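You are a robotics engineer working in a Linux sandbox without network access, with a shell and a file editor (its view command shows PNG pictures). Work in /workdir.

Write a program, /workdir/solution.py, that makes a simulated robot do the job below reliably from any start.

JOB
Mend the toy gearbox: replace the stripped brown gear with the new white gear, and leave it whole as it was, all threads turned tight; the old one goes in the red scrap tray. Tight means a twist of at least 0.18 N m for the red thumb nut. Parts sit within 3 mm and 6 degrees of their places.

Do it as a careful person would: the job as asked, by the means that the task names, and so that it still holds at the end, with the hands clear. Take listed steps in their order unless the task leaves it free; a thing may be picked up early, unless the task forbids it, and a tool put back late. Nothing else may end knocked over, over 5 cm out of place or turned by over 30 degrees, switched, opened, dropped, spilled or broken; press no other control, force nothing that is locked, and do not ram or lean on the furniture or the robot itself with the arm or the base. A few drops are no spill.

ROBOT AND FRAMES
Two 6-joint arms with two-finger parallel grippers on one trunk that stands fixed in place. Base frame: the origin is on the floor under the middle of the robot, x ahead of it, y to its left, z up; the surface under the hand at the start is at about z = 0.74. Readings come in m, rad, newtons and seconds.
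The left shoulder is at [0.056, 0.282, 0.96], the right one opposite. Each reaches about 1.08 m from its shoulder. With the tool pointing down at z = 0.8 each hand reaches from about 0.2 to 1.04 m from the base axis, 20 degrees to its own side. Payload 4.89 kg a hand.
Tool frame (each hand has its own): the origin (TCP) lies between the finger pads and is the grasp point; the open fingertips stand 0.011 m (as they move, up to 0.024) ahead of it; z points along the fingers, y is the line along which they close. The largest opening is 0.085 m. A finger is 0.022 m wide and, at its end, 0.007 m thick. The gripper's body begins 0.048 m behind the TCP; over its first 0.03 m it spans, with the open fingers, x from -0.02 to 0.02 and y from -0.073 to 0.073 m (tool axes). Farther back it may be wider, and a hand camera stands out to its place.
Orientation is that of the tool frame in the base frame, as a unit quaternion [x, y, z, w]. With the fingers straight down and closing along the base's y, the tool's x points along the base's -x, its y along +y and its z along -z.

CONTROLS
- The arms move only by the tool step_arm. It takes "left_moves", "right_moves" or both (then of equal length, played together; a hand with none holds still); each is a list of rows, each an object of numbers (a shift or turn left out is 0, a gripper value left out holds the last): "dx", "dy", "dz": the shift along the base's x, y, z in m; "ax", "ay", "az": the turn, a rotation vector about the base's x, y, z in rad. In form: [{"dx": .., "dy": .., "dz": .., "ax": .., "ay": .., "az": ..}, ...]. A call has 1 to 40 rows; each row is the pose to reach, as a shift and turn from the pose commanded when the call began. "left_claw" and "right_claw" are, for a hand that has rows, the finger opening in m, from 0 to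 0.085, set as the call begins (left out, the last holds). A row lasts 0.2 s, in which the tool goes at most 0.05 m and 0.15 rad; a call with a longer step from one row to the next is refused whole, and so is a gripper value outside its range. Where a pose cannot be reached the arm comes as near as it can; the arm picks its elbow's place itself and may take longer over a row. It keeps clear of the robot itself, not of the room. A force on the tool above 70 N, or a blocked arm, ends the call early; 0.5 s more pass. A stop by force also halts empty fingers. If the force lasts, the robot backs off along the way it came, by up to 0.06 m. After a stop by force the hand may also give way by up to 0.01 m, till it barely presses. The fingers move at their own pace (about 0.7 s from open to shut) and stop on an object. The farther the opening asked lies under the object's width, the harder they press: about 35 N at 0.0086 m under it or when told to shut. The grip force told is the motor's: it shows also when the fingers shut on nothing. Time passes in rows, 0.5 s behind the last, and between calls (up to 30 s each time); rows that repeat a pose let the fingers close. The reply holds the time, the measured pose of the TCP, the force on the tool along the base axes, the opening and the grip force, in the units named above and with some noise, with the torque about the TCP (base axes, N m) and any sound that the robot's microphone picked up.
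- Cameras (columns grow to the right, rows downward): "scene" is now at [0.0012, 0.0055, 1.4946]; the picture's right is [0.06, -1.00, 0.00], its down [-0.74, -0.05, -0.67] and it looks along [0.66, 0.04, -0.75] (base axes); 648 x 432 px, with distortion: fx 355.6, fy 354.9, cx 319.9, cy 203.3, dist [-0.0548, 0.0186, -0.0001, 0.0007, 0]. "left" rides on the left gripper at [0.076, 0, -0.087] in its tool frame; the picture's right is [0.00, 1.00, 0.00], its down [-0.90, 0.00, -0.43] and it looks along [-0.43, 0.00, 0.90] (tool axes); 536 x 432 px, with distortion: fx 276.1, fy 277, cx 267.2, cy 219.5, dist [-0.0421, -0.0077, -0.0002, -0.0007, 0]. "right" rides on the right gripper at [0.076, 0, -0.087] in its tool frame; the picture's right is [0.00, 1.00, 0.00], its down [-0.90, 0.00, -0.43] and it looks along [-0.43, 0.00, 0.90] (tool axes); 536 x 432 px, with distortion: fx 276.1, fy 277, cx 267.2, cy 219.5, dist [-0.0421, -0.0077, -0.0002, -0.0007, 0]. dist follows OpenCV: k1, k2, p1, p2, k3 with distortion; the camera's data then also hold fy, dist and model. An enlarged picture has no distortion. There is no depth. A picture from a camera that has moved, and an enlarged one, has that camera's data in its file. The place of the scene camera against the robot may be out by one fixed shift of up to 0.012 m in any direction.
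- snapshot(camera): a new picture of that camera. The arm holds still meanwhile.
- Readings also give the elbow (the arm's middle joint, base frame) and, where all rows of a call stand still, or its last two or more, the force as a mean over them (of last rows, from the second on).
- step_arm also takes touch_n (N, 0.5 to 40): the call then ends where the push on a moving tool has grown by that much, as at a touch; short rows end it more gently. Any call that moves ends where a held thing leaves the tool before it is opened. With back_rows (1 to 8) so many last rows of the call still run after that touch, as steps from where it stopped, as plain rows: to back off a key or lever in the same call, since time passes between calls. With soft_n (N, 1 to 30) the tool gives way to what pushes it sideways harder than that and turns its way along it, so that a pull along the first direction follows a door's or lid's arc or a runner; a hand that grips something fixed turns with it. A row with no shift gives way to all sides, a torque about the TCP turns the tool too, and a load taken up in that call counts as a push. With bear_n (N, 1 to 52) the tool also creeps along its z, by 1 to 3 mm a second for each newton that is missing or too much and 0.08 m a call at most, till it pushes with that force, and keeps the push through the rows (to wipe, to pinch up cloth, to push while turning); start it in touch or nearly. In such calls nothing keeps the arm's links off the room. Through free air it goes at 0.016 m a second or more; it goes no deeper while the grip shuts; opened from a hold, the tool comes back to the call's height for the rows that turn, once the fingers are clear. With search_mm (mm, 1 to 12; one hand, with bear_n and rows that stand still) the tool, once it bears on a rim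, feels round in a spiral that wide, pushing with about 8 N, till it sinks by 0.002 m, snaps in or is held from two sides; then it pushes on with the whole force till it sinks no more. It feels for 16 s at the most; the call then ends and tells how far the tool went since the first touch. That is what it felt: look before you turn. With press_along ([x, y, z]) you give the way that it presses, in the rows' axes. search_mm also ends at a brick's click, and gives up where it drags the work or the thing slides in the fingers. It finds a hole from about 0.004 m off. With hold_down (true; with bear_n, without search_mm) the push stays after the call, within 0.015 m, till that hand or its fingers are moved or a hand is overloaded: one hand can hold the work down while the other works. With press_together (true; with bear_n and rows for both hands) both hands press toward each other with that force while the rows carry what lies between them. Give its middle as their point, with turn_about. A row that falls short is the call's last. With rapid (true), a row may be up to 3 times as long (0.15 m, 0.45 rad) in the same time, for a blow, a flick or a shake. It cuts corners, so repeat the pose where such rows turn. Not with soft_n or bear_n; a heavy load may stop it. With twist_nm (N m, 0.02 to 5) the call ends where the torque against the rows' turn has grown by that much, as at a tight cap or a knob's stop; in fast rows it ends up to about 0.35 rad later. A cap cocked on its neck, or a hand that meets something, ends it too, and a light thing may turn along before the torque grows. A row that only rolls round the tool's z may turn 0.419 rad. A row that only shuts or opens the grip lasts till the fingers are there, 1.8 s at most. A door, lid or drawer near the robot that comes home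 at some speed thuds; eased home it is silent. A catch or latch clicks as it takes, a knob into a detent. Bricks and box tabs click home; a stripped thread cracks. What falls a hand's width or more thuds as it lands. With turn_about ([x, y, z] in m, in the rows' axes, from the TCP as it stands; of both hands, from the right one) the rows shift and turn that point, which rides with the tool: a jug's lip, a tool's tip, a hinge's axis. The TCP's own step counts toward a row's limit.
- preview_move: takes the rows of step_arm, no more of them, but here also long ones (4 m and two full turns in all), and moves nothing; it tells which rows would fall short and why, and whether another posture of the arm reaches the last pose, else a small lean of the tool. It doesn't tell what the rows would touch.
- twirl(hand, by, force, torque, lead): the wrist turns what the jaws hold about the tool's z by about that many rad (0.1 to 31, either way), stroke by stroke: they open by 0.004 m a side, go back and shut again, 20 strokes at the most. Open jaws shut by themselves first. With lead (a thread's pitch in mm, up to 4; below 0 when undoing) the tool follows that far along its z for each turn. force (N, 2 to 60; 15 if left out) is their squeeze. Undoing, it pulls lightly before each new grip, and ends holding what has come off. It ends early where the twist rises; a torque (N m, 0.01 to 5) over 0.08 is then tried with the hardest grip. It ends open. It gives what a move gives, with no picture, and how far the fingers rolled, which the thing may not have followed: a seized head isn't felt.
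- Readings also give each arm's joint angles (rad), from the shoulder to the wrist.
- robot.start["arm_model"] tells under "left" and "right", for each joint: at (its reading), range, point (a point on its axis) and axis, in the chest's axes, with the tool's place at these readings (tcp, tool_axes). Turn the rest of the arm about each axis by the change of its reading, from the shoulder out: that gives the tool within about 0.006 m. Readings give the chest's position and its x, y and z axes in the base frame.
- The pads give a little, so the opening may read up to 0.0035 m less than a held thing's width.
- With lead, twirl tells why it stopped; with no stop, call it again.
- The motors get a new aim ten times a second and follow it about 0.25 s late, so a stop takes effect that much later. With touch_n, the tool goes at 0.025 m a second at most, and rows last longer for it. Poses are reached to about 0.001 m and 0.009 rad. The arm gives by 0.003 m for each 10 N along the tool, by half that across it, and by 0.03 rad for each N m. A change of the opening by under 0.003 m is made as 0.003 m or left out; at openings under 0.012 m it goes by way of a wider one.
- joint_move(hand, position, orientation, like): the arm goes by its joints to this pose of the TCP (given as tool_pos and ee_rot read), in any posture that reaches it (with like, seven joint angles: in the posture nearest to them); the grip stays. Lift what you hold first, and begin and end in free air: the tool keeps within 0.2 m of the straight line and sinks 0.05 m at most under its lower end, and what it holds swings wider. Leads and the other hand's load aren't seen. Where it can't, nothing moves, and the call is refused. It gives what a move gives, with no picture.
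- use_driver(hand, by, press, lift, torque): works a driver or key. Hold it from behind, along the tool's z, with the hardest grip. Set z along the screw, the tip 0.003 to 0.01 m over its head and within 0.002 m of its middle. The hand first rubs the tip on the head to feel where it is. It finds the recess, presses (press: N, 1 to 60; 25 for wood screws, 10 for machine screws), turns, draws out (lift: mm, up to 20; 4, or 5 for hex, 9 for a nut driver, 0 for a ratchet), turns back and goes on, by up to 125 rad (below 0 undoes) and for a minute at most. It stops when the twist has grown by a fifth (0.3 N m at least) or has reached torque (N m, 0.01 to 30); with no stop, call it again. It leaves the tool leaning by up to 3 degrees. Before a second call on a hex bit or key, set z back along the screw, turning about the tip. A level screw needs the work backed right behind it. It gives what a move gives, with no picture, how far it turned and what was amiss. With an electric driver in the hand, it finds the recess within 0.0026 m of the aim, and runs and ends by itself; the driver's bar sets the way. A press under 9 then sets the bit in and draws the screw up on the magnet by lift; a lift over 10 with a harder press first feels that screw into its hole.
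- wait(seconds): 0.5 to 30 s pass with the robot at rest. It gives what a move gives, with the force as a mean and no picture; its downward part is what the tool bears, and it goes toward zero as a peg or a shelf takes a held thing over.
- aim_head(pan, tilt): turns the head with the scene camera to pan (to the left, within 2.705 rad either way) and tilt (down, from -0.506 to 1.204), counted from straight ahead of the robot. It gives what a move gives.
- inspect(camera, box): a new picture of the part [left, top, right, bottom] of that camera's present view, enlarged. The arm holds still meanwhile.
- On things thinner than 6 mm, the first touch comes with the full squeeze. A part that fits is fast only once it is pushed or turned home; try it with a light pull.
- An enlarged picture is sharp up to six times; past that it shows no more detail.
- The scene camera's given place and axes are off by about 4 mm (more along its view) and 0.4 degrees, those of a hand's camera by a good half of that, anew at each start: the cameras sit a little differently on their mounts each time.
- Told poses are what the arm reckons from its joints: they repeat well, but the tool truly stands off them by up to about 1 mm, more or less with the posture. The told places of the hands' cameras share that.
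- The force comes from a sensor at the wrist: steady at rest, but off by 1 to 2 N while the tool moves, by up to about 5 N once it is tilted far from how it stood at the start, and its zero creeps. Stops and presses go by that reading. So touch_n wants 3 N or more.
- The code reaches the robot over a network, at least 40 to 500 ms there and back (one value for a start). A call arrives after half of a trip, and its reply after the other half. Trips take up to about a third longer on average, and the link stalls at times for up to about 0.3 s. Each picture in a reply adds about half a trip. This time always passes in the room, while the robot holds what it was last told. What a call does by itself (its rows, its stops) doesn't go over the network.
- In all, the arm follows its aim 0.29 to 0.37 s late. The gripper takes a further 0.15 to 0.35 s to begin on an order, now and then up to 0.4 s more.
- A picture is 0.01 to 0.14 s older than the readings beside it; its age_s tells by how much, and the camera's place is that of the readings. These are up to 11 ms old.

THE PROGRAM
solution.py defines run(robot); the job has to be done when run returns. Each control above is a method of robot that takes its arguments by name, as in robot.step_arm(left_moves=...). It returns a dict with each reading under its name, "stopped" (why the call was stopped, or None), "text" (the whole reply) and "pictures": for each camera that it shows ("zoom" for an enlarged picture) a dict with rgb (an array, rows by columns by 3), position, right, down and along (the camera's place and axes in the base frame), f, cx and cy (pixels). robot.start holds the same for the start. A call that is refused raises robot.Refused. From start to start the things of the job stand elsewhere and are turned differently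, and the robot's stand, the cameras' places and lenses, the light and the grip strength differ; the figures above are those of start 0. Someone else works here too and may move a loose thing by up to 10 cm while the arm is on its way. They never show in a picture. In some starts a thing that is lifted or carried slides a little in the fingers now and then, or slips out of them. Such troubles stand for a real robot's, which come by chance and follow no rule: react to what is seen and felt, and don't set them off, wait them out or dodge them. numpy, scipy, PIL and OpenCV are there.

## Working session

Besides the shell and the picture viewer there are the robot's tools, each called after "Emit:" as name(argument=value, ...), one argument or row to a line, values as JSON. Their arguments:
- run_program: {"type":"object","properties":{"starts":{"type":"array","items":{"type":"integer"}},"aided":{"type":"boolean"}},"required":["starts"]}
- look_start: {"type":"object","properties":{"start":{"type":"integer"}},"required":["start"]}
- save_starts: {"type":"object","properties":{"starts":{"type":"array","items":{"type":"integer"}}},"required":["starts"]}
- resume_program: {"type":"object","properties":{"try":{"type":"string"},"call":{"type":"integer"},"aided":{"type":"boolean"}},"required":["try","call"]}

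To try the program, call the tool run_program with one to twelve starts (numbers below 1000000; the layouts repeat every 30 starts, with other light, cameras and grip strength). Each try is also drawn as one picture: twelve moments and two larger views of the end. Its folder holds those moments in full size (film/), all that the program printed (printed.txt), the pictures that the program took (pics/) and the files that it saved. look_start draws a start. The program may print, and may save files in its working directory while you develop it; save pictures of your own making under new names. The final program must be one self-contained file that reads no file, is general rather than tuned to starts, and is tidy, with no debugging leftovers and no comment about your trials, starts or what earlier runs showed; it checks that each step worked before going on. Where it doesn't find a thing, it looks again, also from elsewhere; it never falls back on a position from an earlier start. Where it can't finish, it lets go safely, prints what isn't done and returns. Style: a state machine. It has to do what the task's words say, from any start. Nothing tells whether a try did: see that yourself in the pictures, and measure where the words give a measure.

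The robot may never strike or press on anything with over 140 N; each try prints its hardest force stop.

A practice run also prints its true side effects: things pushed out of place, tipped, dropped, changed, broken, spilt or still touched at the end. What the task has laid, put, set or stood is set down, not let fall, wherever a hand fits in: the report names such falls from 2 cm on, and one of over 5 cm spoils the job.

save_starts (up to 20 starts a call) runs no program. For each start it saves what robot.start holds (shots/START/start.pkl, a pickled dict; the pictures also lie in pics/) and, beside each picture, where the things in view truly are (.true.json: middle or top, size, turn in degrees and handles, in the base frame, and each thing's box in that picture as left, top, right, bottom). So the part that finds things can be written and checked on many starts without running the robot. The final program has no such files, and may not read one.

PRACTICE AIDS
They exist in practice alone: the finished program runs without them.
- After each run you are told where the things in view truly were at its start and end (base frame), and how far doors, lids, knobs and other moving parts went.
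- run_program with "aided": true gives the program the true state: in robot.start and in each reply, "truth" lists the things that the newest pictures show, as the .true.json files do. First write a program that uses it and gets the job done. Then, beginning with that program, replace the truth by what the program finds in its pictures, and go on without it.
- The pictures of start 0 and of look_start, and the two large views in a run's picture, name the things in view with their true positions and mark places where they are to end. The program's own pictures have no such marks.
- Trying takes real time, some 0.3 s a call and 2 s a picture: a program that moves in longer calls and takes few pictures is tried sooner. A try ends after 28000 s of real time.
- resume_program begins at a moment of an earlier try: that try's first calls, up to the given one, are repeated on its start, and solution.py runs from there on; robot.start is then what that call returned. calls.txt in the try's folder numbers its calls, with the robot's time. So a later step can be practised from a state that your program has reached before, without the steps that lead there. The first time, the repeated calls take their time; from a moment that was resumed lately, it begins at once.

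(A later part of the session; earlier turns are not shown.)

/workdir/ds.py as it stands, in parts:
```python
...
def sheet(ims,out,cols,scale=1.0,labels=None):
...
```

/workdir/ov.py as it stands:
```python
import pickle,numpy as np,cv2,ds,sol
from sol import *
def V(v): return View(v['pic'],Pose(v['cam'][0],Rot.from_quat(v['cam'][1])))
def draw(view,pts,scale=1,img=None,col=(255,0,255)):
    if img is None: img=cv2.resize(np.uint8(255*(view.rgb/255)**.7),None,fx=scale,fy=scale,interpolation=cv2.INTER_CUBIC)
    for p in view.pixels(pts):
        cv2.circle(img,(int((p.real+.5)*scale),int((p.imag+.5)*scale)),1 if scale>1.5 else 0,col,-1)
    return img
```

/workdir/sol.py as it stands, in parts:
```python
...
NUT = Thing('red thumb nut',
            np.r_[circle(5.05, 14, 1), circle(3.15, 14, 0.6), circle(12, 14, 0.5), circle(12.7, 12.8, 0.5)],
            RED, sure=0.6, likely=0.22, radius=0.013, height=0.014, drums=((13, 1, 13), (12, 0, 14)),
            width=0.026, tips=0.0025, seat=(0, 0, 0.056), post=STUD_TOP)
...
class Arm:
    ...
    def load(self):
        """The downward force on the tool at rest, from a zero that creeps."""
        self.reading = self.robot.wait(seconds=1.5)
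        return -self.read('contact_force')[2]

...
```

Emit:
run_program(
  starts=[5,3,7,8,9,10],
  aided=true,
)

```text
start 5: the program ran to its end; ended at 713 s after 195 calls; force stops 0; side effects: none; picture: runs/022_start5/film.png
truly, at the start (base frame, m): gearbox case middle [0.872, -0.03, 0.776], turned -90.0 degrees; new white gear middle [0.806, -0.238, 0.751], turned -180.0 degrees; orange gear middle [0.872, -0.058, 0.759], turned -90.0 degrees; green gear middle [0.872, -0.091, 0.762], turned -90.0 degrees; blue gear middle [0.872, -0.03, 0.768], turned -90.0 degrees; clear bridge middle [0.872, -0.03, 0.791], turned -90.0 degrees; red thumb nut middle [0.872, -0.03, 0.803], turned -90.0 degrees; stripped brown gear middle [0.872, 0.004, 0.763], turned -90.0 degrees; scrap tray top [0.971, 0.005, 0.744], turned -179.0 degrees; red lamp lens middle [0.737, -0.405, 0.747], turned -90.0 degrees; green power button middle [0.737, -0.46, 0.752], turned -90.0 degrees; circuit board middle [0.852, -0.395, 0.748], turned 0.0 degrees; handset case middle [0.747, -0.58, 0.748], turned -90.0 degrees
truly, at the end (base frame, m): gearbox case middle [0.872, -0.03, 0.776], turned -90.0 degrees; new white gear middle [0.871, 0.004, 0.763], turned -180.0 degrees; orange gear middle [0.872, -0.059, 0.759], turned -89.0 degrees; green gear middle [0.872, -0.091, 0.762], turned -90.0 degrees; blue gear middle [0.872, -0.03, 0.768], turned -89.0 degrees; clear bridge middle [0.871, -0.03, 0.791], turned -90.0 degrees; red thumb nut middle [0.872, -0.03, 0.803], turned 79.0 degrees; stripped brown gear middle [0.968, 0.003, 0.755], turned 25.0 degrees; scrap tray top [0.97, 0.005, 0.744], turned -179.0 degrees; red scrap tray middle [0.97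, 0.005, 0.752], turned -179.0 degrees; gearbox leaflet middle [1.191, 0.009, 0.873], turned -82.0 degrees; circuit board middle [0.852, -0.395, 0.748], turned 0.0 degrees
The gearbox is mended.
VERDICT ok t=713 ['inj brown in th']

start 3: the program ran to its end; ended at 4360 s after 493 calls; force stops 0; side effects: none; picture: runs/022_start3/film.png
truly, at the start (base frame, m): gearbox case middle [0.722, -0.13, 0.776], turned -90.0 degrees; new white gear middle [0.642, -0.178, 0.751], turned 13.0 degrees; orange gear middle [0.722, -0.158, 0.759], turned -90.0 degrees; green gear middle [0.722, -0.191, 0.762], turned -90.0 degrees; blue gear middle [0.722, -0.13, 0.768], turned -90.0 degrees; clear bridge middle [0.722, -0.13, 0.791], turned -90.0 degrees; red thumb nut middle [0.722, -0.13, 0.803], turned -90.0 degrees; stripped brown gear middle [0.722, -0.096, 0.763], turned -90.0 degrees; scrap tray top [0.604, 0.02, 0.744], turned -87.0 degrees; red scrap tray middle [0.604, 0.02, 0.752], turned -87.0 degrees; red lamp lens middle [0.587, -0.505, 0.747], turned -90.0 degrees; green power button middle [0.587, -0.56, 0.752], turned -90.0 degrees; circuit board middle [0.702, -0.495, 0.748], turned 0.0 degrees; handset case middle [0.597, -0.68, 0.748], turned -90.0 degrees
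truly, at the end (base frame, m): gearbox case middle [0.723, -0.13, 0.776], turned -90.0 degrees; new white gear middle [0.723, -0.096, 0.763], turned 15.0 degrees; orange gear middle [0.722, -0.158, 0.759], turned -89.0 degrees; green gear middle [0.722, -0.191, 0.762], turned -89.0 degrees; blue gear middle [0.723, -0.129, 0.768], turned -90.0 degrees; clear bridge middle [0.723, -0.129, 0.791], turned -90.0 degrees; red thumb nut middle [0.723, -0.13, 0.803], turned 103.0 degrees; stripped brown gear middle [0.604, 0.017, 0.755], turned -89.0 degrees; scrap tray top [0.604, 0.02, 0.744], turned -87.0 degrees; red scrap tray middle [0.604, 0.02, 0.752], turned -87.0 degrees; gearbox leaflet middle [0.973, -0.136, 0.873], turned -103.0 degrees; circuit board middle [0.702, -0.495, 0.748], turned 0.0 degrees
Trying again: the held thing left the tool.
Trying again: the nut does not get tight.
Trying again: the nut does not get tight.
Trying again: the nut does not get tight.
Trying again: the nut does not get tight.
Trying again: the nut does not get tight.
Trying again: the nut does not get tight.
Trying again: the nut does not get tight.
Trying again: the nut does not get tight.
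Trying again: the nut does not get tight.
Trying again: the nut does not get tight.
Trying again: the nut does not get tight.
Stopping: the nut does not get tight.
Not done: red thumb nut mounted; stripped brown gear in the scrap tray.
VERDICT ok t=4359 ['inj thumb laid ', 'inj white mount', 'red thumb nut flipped']

start 7: the program ran to its end; ended at 331 s after 82 calls; force stops 4, the hardest at 85 N; side effects: none; picture: runs/022_start7/film.png
truly, at the start (base frame, m): gearbox case middle [0.822, -0.13, 0.776], turned -90.0 degrees; new white gear middle [0.757, -0.325, 0.751], turned -96.0 degrees; orange gear middle [0.822, -0.158, 0.759], turned -90.0 degrees; green gear middle [0.822, -0.191, 0.762], turned -90.0 degrees; blue gear middle [0.822, -0.13, 0.768], turned -90.0 degrees; clear bridge middle [0.822, -0.13, 0.791], turned -90.0 degrees; red thumb nut middle [0.822, -0.13, 0.803], turned -90.0 degrees; stripped brown gear middle [0.822, -0.096, 0.763], turned -90.0 degrees; scrap tray top [0.704, -0.024, 0.744], turned -117.0 degrees; red lamp lens middle [0.687, -0.505, 0.747], turned -90.0 degrees; red scrap tray middle [0.704, -0.024, 0.752], turned -117.0 degrees; green power button middle [0.687, -0.56, 0.752], turned -90.0 degrees; circuit board middle [0.802, -0.495, 0.748], turned 0.0 degrees
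truly, at the end (base frame, m): gearbox case middle [0.655, -0.23, 0.77], turned -90.0 degrees; new white gear middle [0.757, -0.325, 0.751], turned -96.0 degrees; orange gear middle [0.655, -0.259, 0.753], turned -89.0 degrees; green gear middle [0.655, -0.292, 0.756], turned -89.0 degrees; blue gear middle [0.655, -0.23, 0.762], turned -89.0 degrees; clear bridge middle [0.655, -0.23, 0.785], turned -90.0 degrees; red thumb nut middle [0.726, -0.132, 0.747], turned 91.0 degrees; stripped brown gear middle [0.655, -0.197, 0.757], turned -89.0 degrees; scrap tray top [0.704, -0.024, 0.744], turned -117.0 degrees; red scrap tray middle [0.704, -0.024, 0.752], turned -117.0 degrees; gearbox leaflet middle [1.004, -0.21, 0.873], turned -91.0 degrees; circuit board middle [0.802, -0.495, 0.748], turned 0.0 degrees
Trying again: the hand did not get there.
Trying again: the hand did not get there.
Trying again: stopped in row 2 (right hand): the force on the tool passed its limit at 79 N (the readings are from after the stop); the commanded pose is now the measured one.
Trying again: the hand did not get there.
Trying again: the hand did not get there.
Trying again: stopped in row 2 (right hand): the force on the tool passed its limit at 84 N (the readings are from after the stop); the commanded pose is now the measured one.
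Trying again: the hand did not get there.
Trying again: the hand did not get there.
Trying again: stopped in row 2 (right hand): the force on the tool passed its limit at 82 N (the readings are from after the stop); the commanded pose is now the measured one.
Trying again: the hand did not get there.
Trying again: the hand did not get there.
Stopping: stopped in row 2 (right hand): the force on the tool passed its limit at 85 N (the readings are from after the stop); the commanded pose is now the measured one.
Not done: clear bridge laid aside; blue gear laid aside; stripped brown gear in the scrap tray; new white gear mounted; blue gear mounted; clear bridge mounted; red thumb nut mounted.
VERDICT BAD ['red thumb nut', 'new white gear', 'old'] t=331 ['inj clear laid ']

start 8: the program ran to its end; ended at 933 s after 271 calls; force stops 0; side effects: none; picture: runs/022_start8/film.png
truly, at the start (base frame, m): gearbox case middle [0.772, -0.08, 0.776], turned -90.0 degrees; new white gear middle [0.676, -0.313, 0.751], turned -125.0 degrees; orange gear middle [0.772, -0.108, 0.759], turned -90.0 degrees; green gear middle [0.772, -0.141, 0.762], turned -90.0 degrees; blue gear middle [0.772, -0.08, 0.768], turned -90.0 degrees; clear bridge middle [0.772, -0.08, 0.791], turned -90.0 degrees; red thumb nut middle [0.772, -0.08, 0.803], turned -90.0 degrees; stripped brown gear middle [0.772, -0.046, 0.763], turned -90.0 degrees; scrap tray top [0.628, 0.018, 0.744], turned -87.0 degrees; red lamp lens middle [0.637, -0.455, 0.747], turned -90.0 degrees; green power button middle [0.637, -0.51, 0.752], turned -90.0 degrees; circuit board middle [0.752, -0.445, 0.748], turned 0.0 degrees; red scrap tray middle [0.628, 0.018, 0.752], turned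 -87.0 degrees; handset case middle [0.647, -0.63, 0.748], turned -90.0 degrees
truly, at the end (base frame, m): gearbox case middle [0.772, -0.08, 0.776], turned -90.0 degrees; new white gear middle [0.771, -0.046, 0.763], turned -123.0 degrees; orange gear middle [0.772, -0.108, 0.759], turned -90.0 degrees; green gear middle [0.772, -0.141, 0.762], turned -90.0 degrees; blue gear middle [0.772, -0.08, 0.768], turned -86.0 degrees; clear bridge middle [0.772, -0.08, 0.791], turned -90.0 degrees; red thumb nut middle [0.772, -0.08, 0.803], turned 68.0 degrees; stripped brown gear middle [0.628, 0.019, 0.755], turned -81.0 degrees; scrap tray top [0.628, 0.018, 0.744], turned -87.0 degrees; red scrap tray middle [0.628, 0.018, 0.752], turned -87.0 degrees; gearbox leaflet middle [0.996, -0.091, 0.873], turned -101.0 degrees; circuit board middle [0.752, -0.445, 0.748], turned 0.0 degrees
Trying again: the fingers missed the new white gear.
Trying again: the held thing left the tool.
Trying again: stopped in row 5 (right hand): the held thing left the tool; the commanded pose is now the measured one.
Trying again: the held thing left the tool.
The gearbox is mended.
VERDICT ok t=932 ['inj white mount', 'inj clear mount']

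start 9: the program ran to its end; ended at 784 s after 253 calls; force stops 0; side effects: none; picture: runs/022_start9/film.png
truly, at the start (base frame, m): gearbox case middle [0.722, -0.13, 0.776], turned -90.0 degrees; new white gear middle [0.727, 0.041, 0.751], turned 163.0 degrees; orange gear middle [0.722, -0.159, 0.759], turned -90.0 degrees; green gear middle [0.722, -0.192, 0.762], turned -90.0 degrees; blue gear middle [0.722, -0.13, 0.768], turned -90.0 degrees; clear bridge middle [0.722, -0.13, 0.791], turned -90.0 degrees; red thumb nut middle [0.722, -0.13, 0.803], turned -90.0 degrees; stripped brown gear middle [0.722, -0.097, 0.763], turned -90.0 degrees; scrap tray top [0.601, -0.191, 0.744], turned 84.0 degrees; red lamp lens middle [0.587, -0.505, 0.747], turned -90.0 degrees; green power button middle [0.587, -0.56, 0.752], turned -90.0 degrees; circuit board middle [0.702, -0.495, 0.748], turned 0.0 degrees; red scrap tray middle [0.601, -0.191, 0.752], turned 84.0 degrees; handset case middle [0.597, -0.68, 0.748], turned -90.0 degrees
truly, at the end (base frame, m): gearbox case middle [0.722, -0.13, 0.776], turned -90.0 degrees; new white gear middle [0.721, -0.096, 0.763], turned 158.0 degrees; orange gear middle [0.722, -0.158, 0.759], turned -90.0 degrees; green gear middle [0.722, -0.191, 0.762], turned -90.0 degrees; blue gear middle [0.722, -0.13, 0.768], turned -85.0 degrees; clear bridge middle [0.722, -0.13, 0.791], turned -90.0 degrees; red thumb nut middle [0.722, -0.13, 0.803], turned 77.0 degrees; stripped brown gear middle [0.601, -0.191, 0.755], turned -107.0 degrees; scrap tray top [0.601, -0.191, 0.744], turned 84.0 degrees; red scrap tray middle [0.601, -0.191, 0.752], turned 84.0 degrees; gearbox leaflet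 middle [0.977, -0.223, 0.873], turned -83.0 degrees; circuit board middle [0.702, -0.495, 0.748], turned 0.0 degrees
Trying again: the held thing left the tool.
Trying again: the stripped brown gear is not in the scrap tray yet.
Trying again: the held thing left the tool.
The gearbox is mended.
VERDICT ok t=784 ['inj brown in th', 'inj clear mount']

start 10: the program ran to its end; ended at 833 s after 247 calls; force stops 0; side effects: none; picture: runs/022_start10/film.png
truly, at the start (base frame, m): gearbox case middle [0.772, -0.13, 0.776], turned -90.0 degrees; new white gear middle [0.635, -0.227, 0.751], turned -58.0 degrees; orange gear middle [0.772, -0.158, 0.759], turned -90.0 degrees; green gear middle [0.772, -0.191, 0.762], turned -90.0 degrees; blue gear middle [0.772, -0.13, 0.768], turned -90.0 degrees; clear bridge middle [0.772, -0.13, 0.791], turned -90.0 degrees; red thumb nut middle [0.772, -0.13, 0.803], turned -90.0 degrees; stripped brown gear middle [0.772, -0.096, 0.763], turned -90.0 degrees; scrap tray top [0.629, -0.013, 0.744], turned -98.0 degrees; red lamp lens middle [0.637, -0.505, 0.747], turned -90.0 degrees; red scrap tray middle [0.629, -0.013, 0.752], turned -98.0 degrees; green power button middle [0.637, -0.56, 0.752], turned -90.0 degrees; circuit board middle [0.752, -0.495, 0.748], turned 0.0 degrees; handset case middle [0.647, -0.68, 0.748], turned -90.0 degrees
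truly, at the end (base frame, m): gearbox case middle [0.772, -0.129, 0.776], turned -90.0 degrees; new white gear middle [0.772, -0.096, 0.763], turned -67.0 degrees; orange gear middle [0.773, -0.158, 0.759], turned -89.0 degrees; green gear middle [0.773, -0.191, 0.762], turned -90.0 degrees; blue gear middle [0.772, -0.13, 0.768], turned -94.0 degrees; clear bridge middle [0.772, -0.129, 0.791], turned -90.0 degrees; red thumb nut middle [0.772, -0.129, 0.803], turned 78.0 degrees; stripped brown gear middle [0.629, -0.013, 0.755], turned -91.0 degrees; scrap tray top [0.629, -0.013, 0.744], turned -98.0 degrees; red scrap tray middle [0.629, -0.013, 0.752], turned -98.0 degrees; gearbox leaflet middle [1.029, -0.129, 0.873], turned -85.0 degrees; circuit board middle [0.752, -0.495, 0.748], turned 0.0 degrees
Trying again: the held thing left the tool.
Trying again: the held thing left the tool.
The gearbox is mended.
VERDICT ok t=832 ['inj clear laid ', 'inj blue laid ']
```

```bash
cd /workdir && grep -A32 'STATE prepare clear' runs/022_start7/log.txt | head -50 | cut -c1-190 | sed 's/  */ /g'
```

```text
 283.6 STATE prepare clear bridge 
 283.6 STATE seek clear bridge 
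 285.9 step_arm 4 {'right_claw': 0.038} [ 821.9 -129.3 861.5] F [0.4, -0.4, 0.4] w 37.5 
 285.9 pin_down v12 match 0.84 [ 822.17 -129.32 787.06] tilt 0.9
 285.9 RECOG clear bridge err [-0.84 -0.21 -0.3 ] tilt 0.0/0 yaw -89.9/-90.0 at [0.823, -0.129, 0.791]
 285.9 STATE pick_up clear bridge 
 285.9 PLAN clear bridge at [ 0.14 0.14 46. ] lean [0. 0.] yaw -90 w 22/38 held [ 0. -0. 25.56] [ 0. 0. -1.] intr 0.0 low 48.0
 287.9 step_arm 1 {'right_claw': 0.038} [ 822.3 -129.1 838.9] F [0.5, -0.6, 0.8] w 37.5 
 290.8 step_arm 10 {'touch_n': 5} [ 821.9 -129.1 810.4] F [0.1, -0.2, 0.2] w 37.5 
 292.5 step_arm 1 {'right_claw': 0.0} [ 822. -129.1 810.6] F [0.0, -0.4, 0.9] w 22.1 
 294.5 step_arm 5 {} [ 821.7 -129.1 827.7] F [0.7, -0.3, -0.5] w 22.1 
 294.5 INJECT clear bridge [-0.32 0.25 88. ]
 296.0 step_arm 1 {'right_claw': 0.034100000000000005} [ 821.7 -129.1 827.6] F [0.9, -0.4, -0.3] w 34.4 
 297.7 step_arm 1 {'right_claw': 0.0} [ 821.7 -129.1 827.6] F [0.1, -0.7, -0.3] w 5.6 
 299.0 step_arm 2 {} [ 822.4 -129.2 835.7] F [0.3, -0.8, -1.5] w 5.6 
 299.0 STATE carry clear bridge 
 299.0 STATE put_aside clear bridge 
 299.0 SPOT clear bridge [-164.97 -100.04 0. ]
 306.0 step_arm 30 {} [ 658. -228.7 813.7] F [-5.3, -0.2, 32.2] w 5.6 
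 306.0 STATE recover clear bridge the hand did not get there
PRINT Trying again: the hand did not get there.
 306.0 SPOT clear bridge [-164.97 -100.04 0. ]
 307.4 step_arm 2 {} [ 658.4 -228.7 813.6] F [-9.3, -2.0, 61.0] w 5.6 
 307.4 STATE recover clear bridge the hand did not get there
PRINT Trying again: the hand did not get there.
 307.4 SPOT clear bridge [-164.97 -100.04 0. ]
 308.6 step_arm 2 {} [ 659.7 -228.6 813.6] F [0.0, -0.4, 7.7] w 5.6 stopped in row 2 (right hand): the force on the tool passed 
 308.6 STATE recover clear bridge stopped in row 2 (right hand): the force on the tool passed its limit at 79 N (the readings are from after the stop); the commanded pose is now the measured
PRINT Trying again: stopped in row 2 (right hand): the force on the tool passed its limit at 79 N (the readings are from after the stop); the commanded pose is now the measured one.
 308.6 SPOT clear bridge [-164.97 -100.04 0. ]
 309.9 step_arm 2 {} [ 659.6 -228.7 813.5] F [0.4, -0.6, 35.3] w 5.6 
 309.9 STATE recover clear bridge the hand did not get there
PRINT Trying again: the hand did not get there.
```

```bash
cd /workdir && grep -A62 'STATE mount red' runs/022_start3/log.txt | head -62 | grep -v "right_claw': 0.039" | cut -c1-190 | sed "s/  */ /g; s/'hand': 'right', //"
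```

```text
 541.3 STATE mount red thumb nut 
 547.4 step_arm 23 {} [ 722.2 -129.8 843.2] F [-0.2, 0.0, 0.5] w 25.5 
 547.4 pin_down v49 match 0.86 [ 722.03 -130.56 816.87] tilt 0.4
 547.4 HAND red thumb nut [-0.38 -0.17 25.94] err [ 0.03 -0.14 -0.74] tilt 0.3/180 yaw 134.8/114.0 at [0.722, -0.13, 0.825]
 549.4 step_arm 2 {} [ 722.3 -129.6 838.1] F [-0.6, 0.0, 0.9] w 25.5 
 551.4 step_arm 5 {'touch_n': 5} [ 721.6 -129. 823.9] F [0.0, 0.2, 0.3] w 25.5 
 552.7 step_arm 2 {'touch_n': 8} [ 721.9 -128.8 821.1] F [-1.7, -0.8, 7.5] w 25.5 
 552.7 STATE tighten red thumb nut 
 581.9 twirl 0 {'by': 6.283185307179586, 'force': 15, 'lead': 1.0, 'torque': 0.26} [ 720.9 -128.7 821.5] F [-0.5, 0.1, 0.4] w 38.9 6.283
 612.8 twirl 0 {'by': 6.283185307179586, 'force': 15, 'lead': 1.0, 'torque': 0.26} [ 722.8 -129.2 824.4] F [-0.4, -0.2, 0.3] w 38.9 6.283
 643.6 twirl 0 {'by': 6.283185307179586, 'force': 15, 'lead': 1.0, 'torque': 0.26} [ 722.7 -129.7 824.7] F [-0.1, 0.2, 0.2] w 38.3 6.283
 674.8 twirl 0 {'by': 6.283185307179586, 'force': 15, 'lead': 1.0, 'torque': 0.26} [ 721.9 -127.5 824.8] F [-0.3, -0.1, 0.2] w 38.3 6.283
 706.2 twirl 0 {'by': 6.283185307179586, 'force': 15, 'lead': 1.0, 'torque': 0.26} [ 721.5 -130.6 824.1] F [-0.6, 0.2, 0.1] w 38.3 6.283
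 737.8 twirl 0 {'by': 6.283185307179586, 'force': 15, 'lead': 1.0, 'torque': 0.26} [ 721.8 -129.8 824.1] F [-0.5, 0.4, 0.1] w 38.3 6.283
 769.0 twirl 0 {'by': 6.283185307179586, 'force': 15, 'lead': 1.0, 'torque': 0.26} [ 720.5 -129.9 824.8] F [-0.9, 0.3, -0.1] w 38.3 6.283
 800.3 twirl 0 {'by': 6.283185307179586, 'force': 15, 'lead': 1.0, 'torque': 0.26} [ 720.8 -130.2 824.5] F [-0.4, 0.0, -0.2] w 38.3 6.283
 831.5 twirl 0 {'by': 6.283185307179586, 'force': 15, 'lead': 1.0, 'torque': 0.26} [ 720.5 -130.6 824.4] F [-0.7, 0.2, -0.4] w 38.3 6.283
 862.5 twirl 0 {'by': 6.283185307179586, 'force': 15, 'lead': 1.0, 'torque': 0.26} [ 722.3 -129.3 824.9] F [-0.6, -0.4, 0.3] w 38.3 6.283
 863.6 STATE recover red thumb nut the nut does not get tight
PRINT Trying again: the nut does not get tight.
 865.6 step_arm 5 {} [ 721.8 -129.2 854.8] F [-0.2, 0.0, -0.1] w 38.3 
 865.6 STATE prepare red thumb nut 
 867.6 step_arm 5 {'right_claw': 0.06} [ 721.5 -186.7 844.3] F [-0.6, 0.0, -0.1] w 60.3 
 867.6 pin_down v50 match 0.59 [ 721.51 -129.48 739.7 ] tilt 0.0
 867.6 POSTS err [-0.49 -0.48 -0.3 ] tilt 0.0/0 yaw -91.5/-90.0 at [0.722, -0.129, 0.776]
 867.6 STATE seek red thumb nut 
 869.9 step_arm 4 {'right_claw': 0.041999999999999996} [ 722. -129.3 861.7] F [-0.9, 0.3, 0.0] w 42.3 
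 869.9 pin_down v51 match 0.88 [ 721.8 -129.59 794.91] tilt 0.6
 869.9 RECOG red thumb nut err [-0.04 -0.12 -0.3 ] tilt 0.0/180 yaw -91.5/103.0 at [0.722, -0.129, 0.803]
 869.9 STATE tighten red thumb nut 
 871.7 step_arm 2 {} [ 721.7 -129.9 824.7] F [-0.6, 0.2, 0.3] w 42.3 
 900.9 twirl 0 {'by': 6.283185307179586, 'force': 15, 'lead': 1.0, 'torque': 0.26} [ 721.5 -129. 824.6] F [-0.6, 0.1, -0.3] w 38.3 6.283
 931.2 twirl 0 {'by': 6.283185307179586, 'force': 15, 'lead': 1.0, 'torque': 0.26} [ 721.4 -128.9 824.6] F [-0.5, 0.0, 0.0] w 38.3 6.283
 961.9 twirl 0 {'by': 6.283185307179586, 'force': 15, 'lead': 1.0, 'torque': 0.26} [ 721.4 -129.1 825. ] F [-0.2, 0.1, 0.0] w 38.3 6.283
 992.5 twirl 0 {'by': 6.283185307179586, 'force': 15, 'lead': 1.0, 'torque': 0.26} [ 722.1 -129.1 825.8] F [-0.6, 0.0, -0.7] w 38.3 6.283
1023.8 twirl 0 {'by': 6.283185307179586, 'force': 15, 'lead': 1.0, 'torque': 0.26} [ 721.9 -129.5 824.1] F [-0.7, -0.1, 0.0] w 38.3 6.283
1054.4 twirl 0 {'by': 6.283185307179586, 'force': 15, 'lead': 1.0, 'torque': 0.26} [ 721.1 -129.3 824.1] F [-0.7, 0.0, -0.3] w 38.3 6.283
1084.7 twirl 0 {'by': 6.283185307179586, 'force': 15, 'lead': 1.0, 'torque': 0.26} [ 721.7 -129.5 824.1] F [-0.7, 0.2, 0.1] w 38.3 6.283
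1115.3 twirl 0 {'by': 6.283185307179586, 'force': 15, 'lead': 1.0, 'torque': 0.26} [ 721.5 -128.3 824. ] F [-0.6, 0.3, 0.2] w 38.3 6.283
1146.3 twirl 0 {'by': 6.283185307179586, 'force': 15, 'lead': 1.0, 'torque': 0.26} [ 721.3 -129.1 824.3] F [-0.4, -0.1, 0.1] w 38.3 6.283
1177.0 twirl 0 {'by': 6.283185307179586, 'force': 15, 'lead': 1.0, 'torque': 0.26} [ 721.3 -129.3 825.4] F [-0.6, 0.0, 0.2] w 38.3 6.283
1178.2 STATE recover red thumb nut the nut does not get tight
```

```bash
cd /workdir && cat > t25.py <<'E'
from ov import *
import glob
ims=[];lab=[]
def pick(pat,name,flip,by,n):
    k=0
    for f in sorted(glob.glob(pat)):
        for i,v in enumerate(pickle.load(open(f,'rb'))['views']):
            t=v['truth'].get(name)
            if t and v['part']==name and by in v['by'] and (t['tilt']>170)==flip and k<n:
                ims.append(v['pic']['rgb']);lab.append('%s %d t%d'%(f.split('/')[1],i,t['tilt']));k+=1
pick('runs/022_start3/views.pkl',NUT.name,False,'look_in_hand',1)
pick('runs/022_start3/views.pkl',NUT.name,True,'look_in_hand',2)
pick('runs/022_start3/views.pkl',NUT.name,False,'recognise',1)
pick('runs/022_start3/views.pkl',NUT.name,True,'recognise',2)
ds.sheet(ims,'sheet.png',3,1,lab)
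E
python3 t25.py
```

```text
(no output)
```

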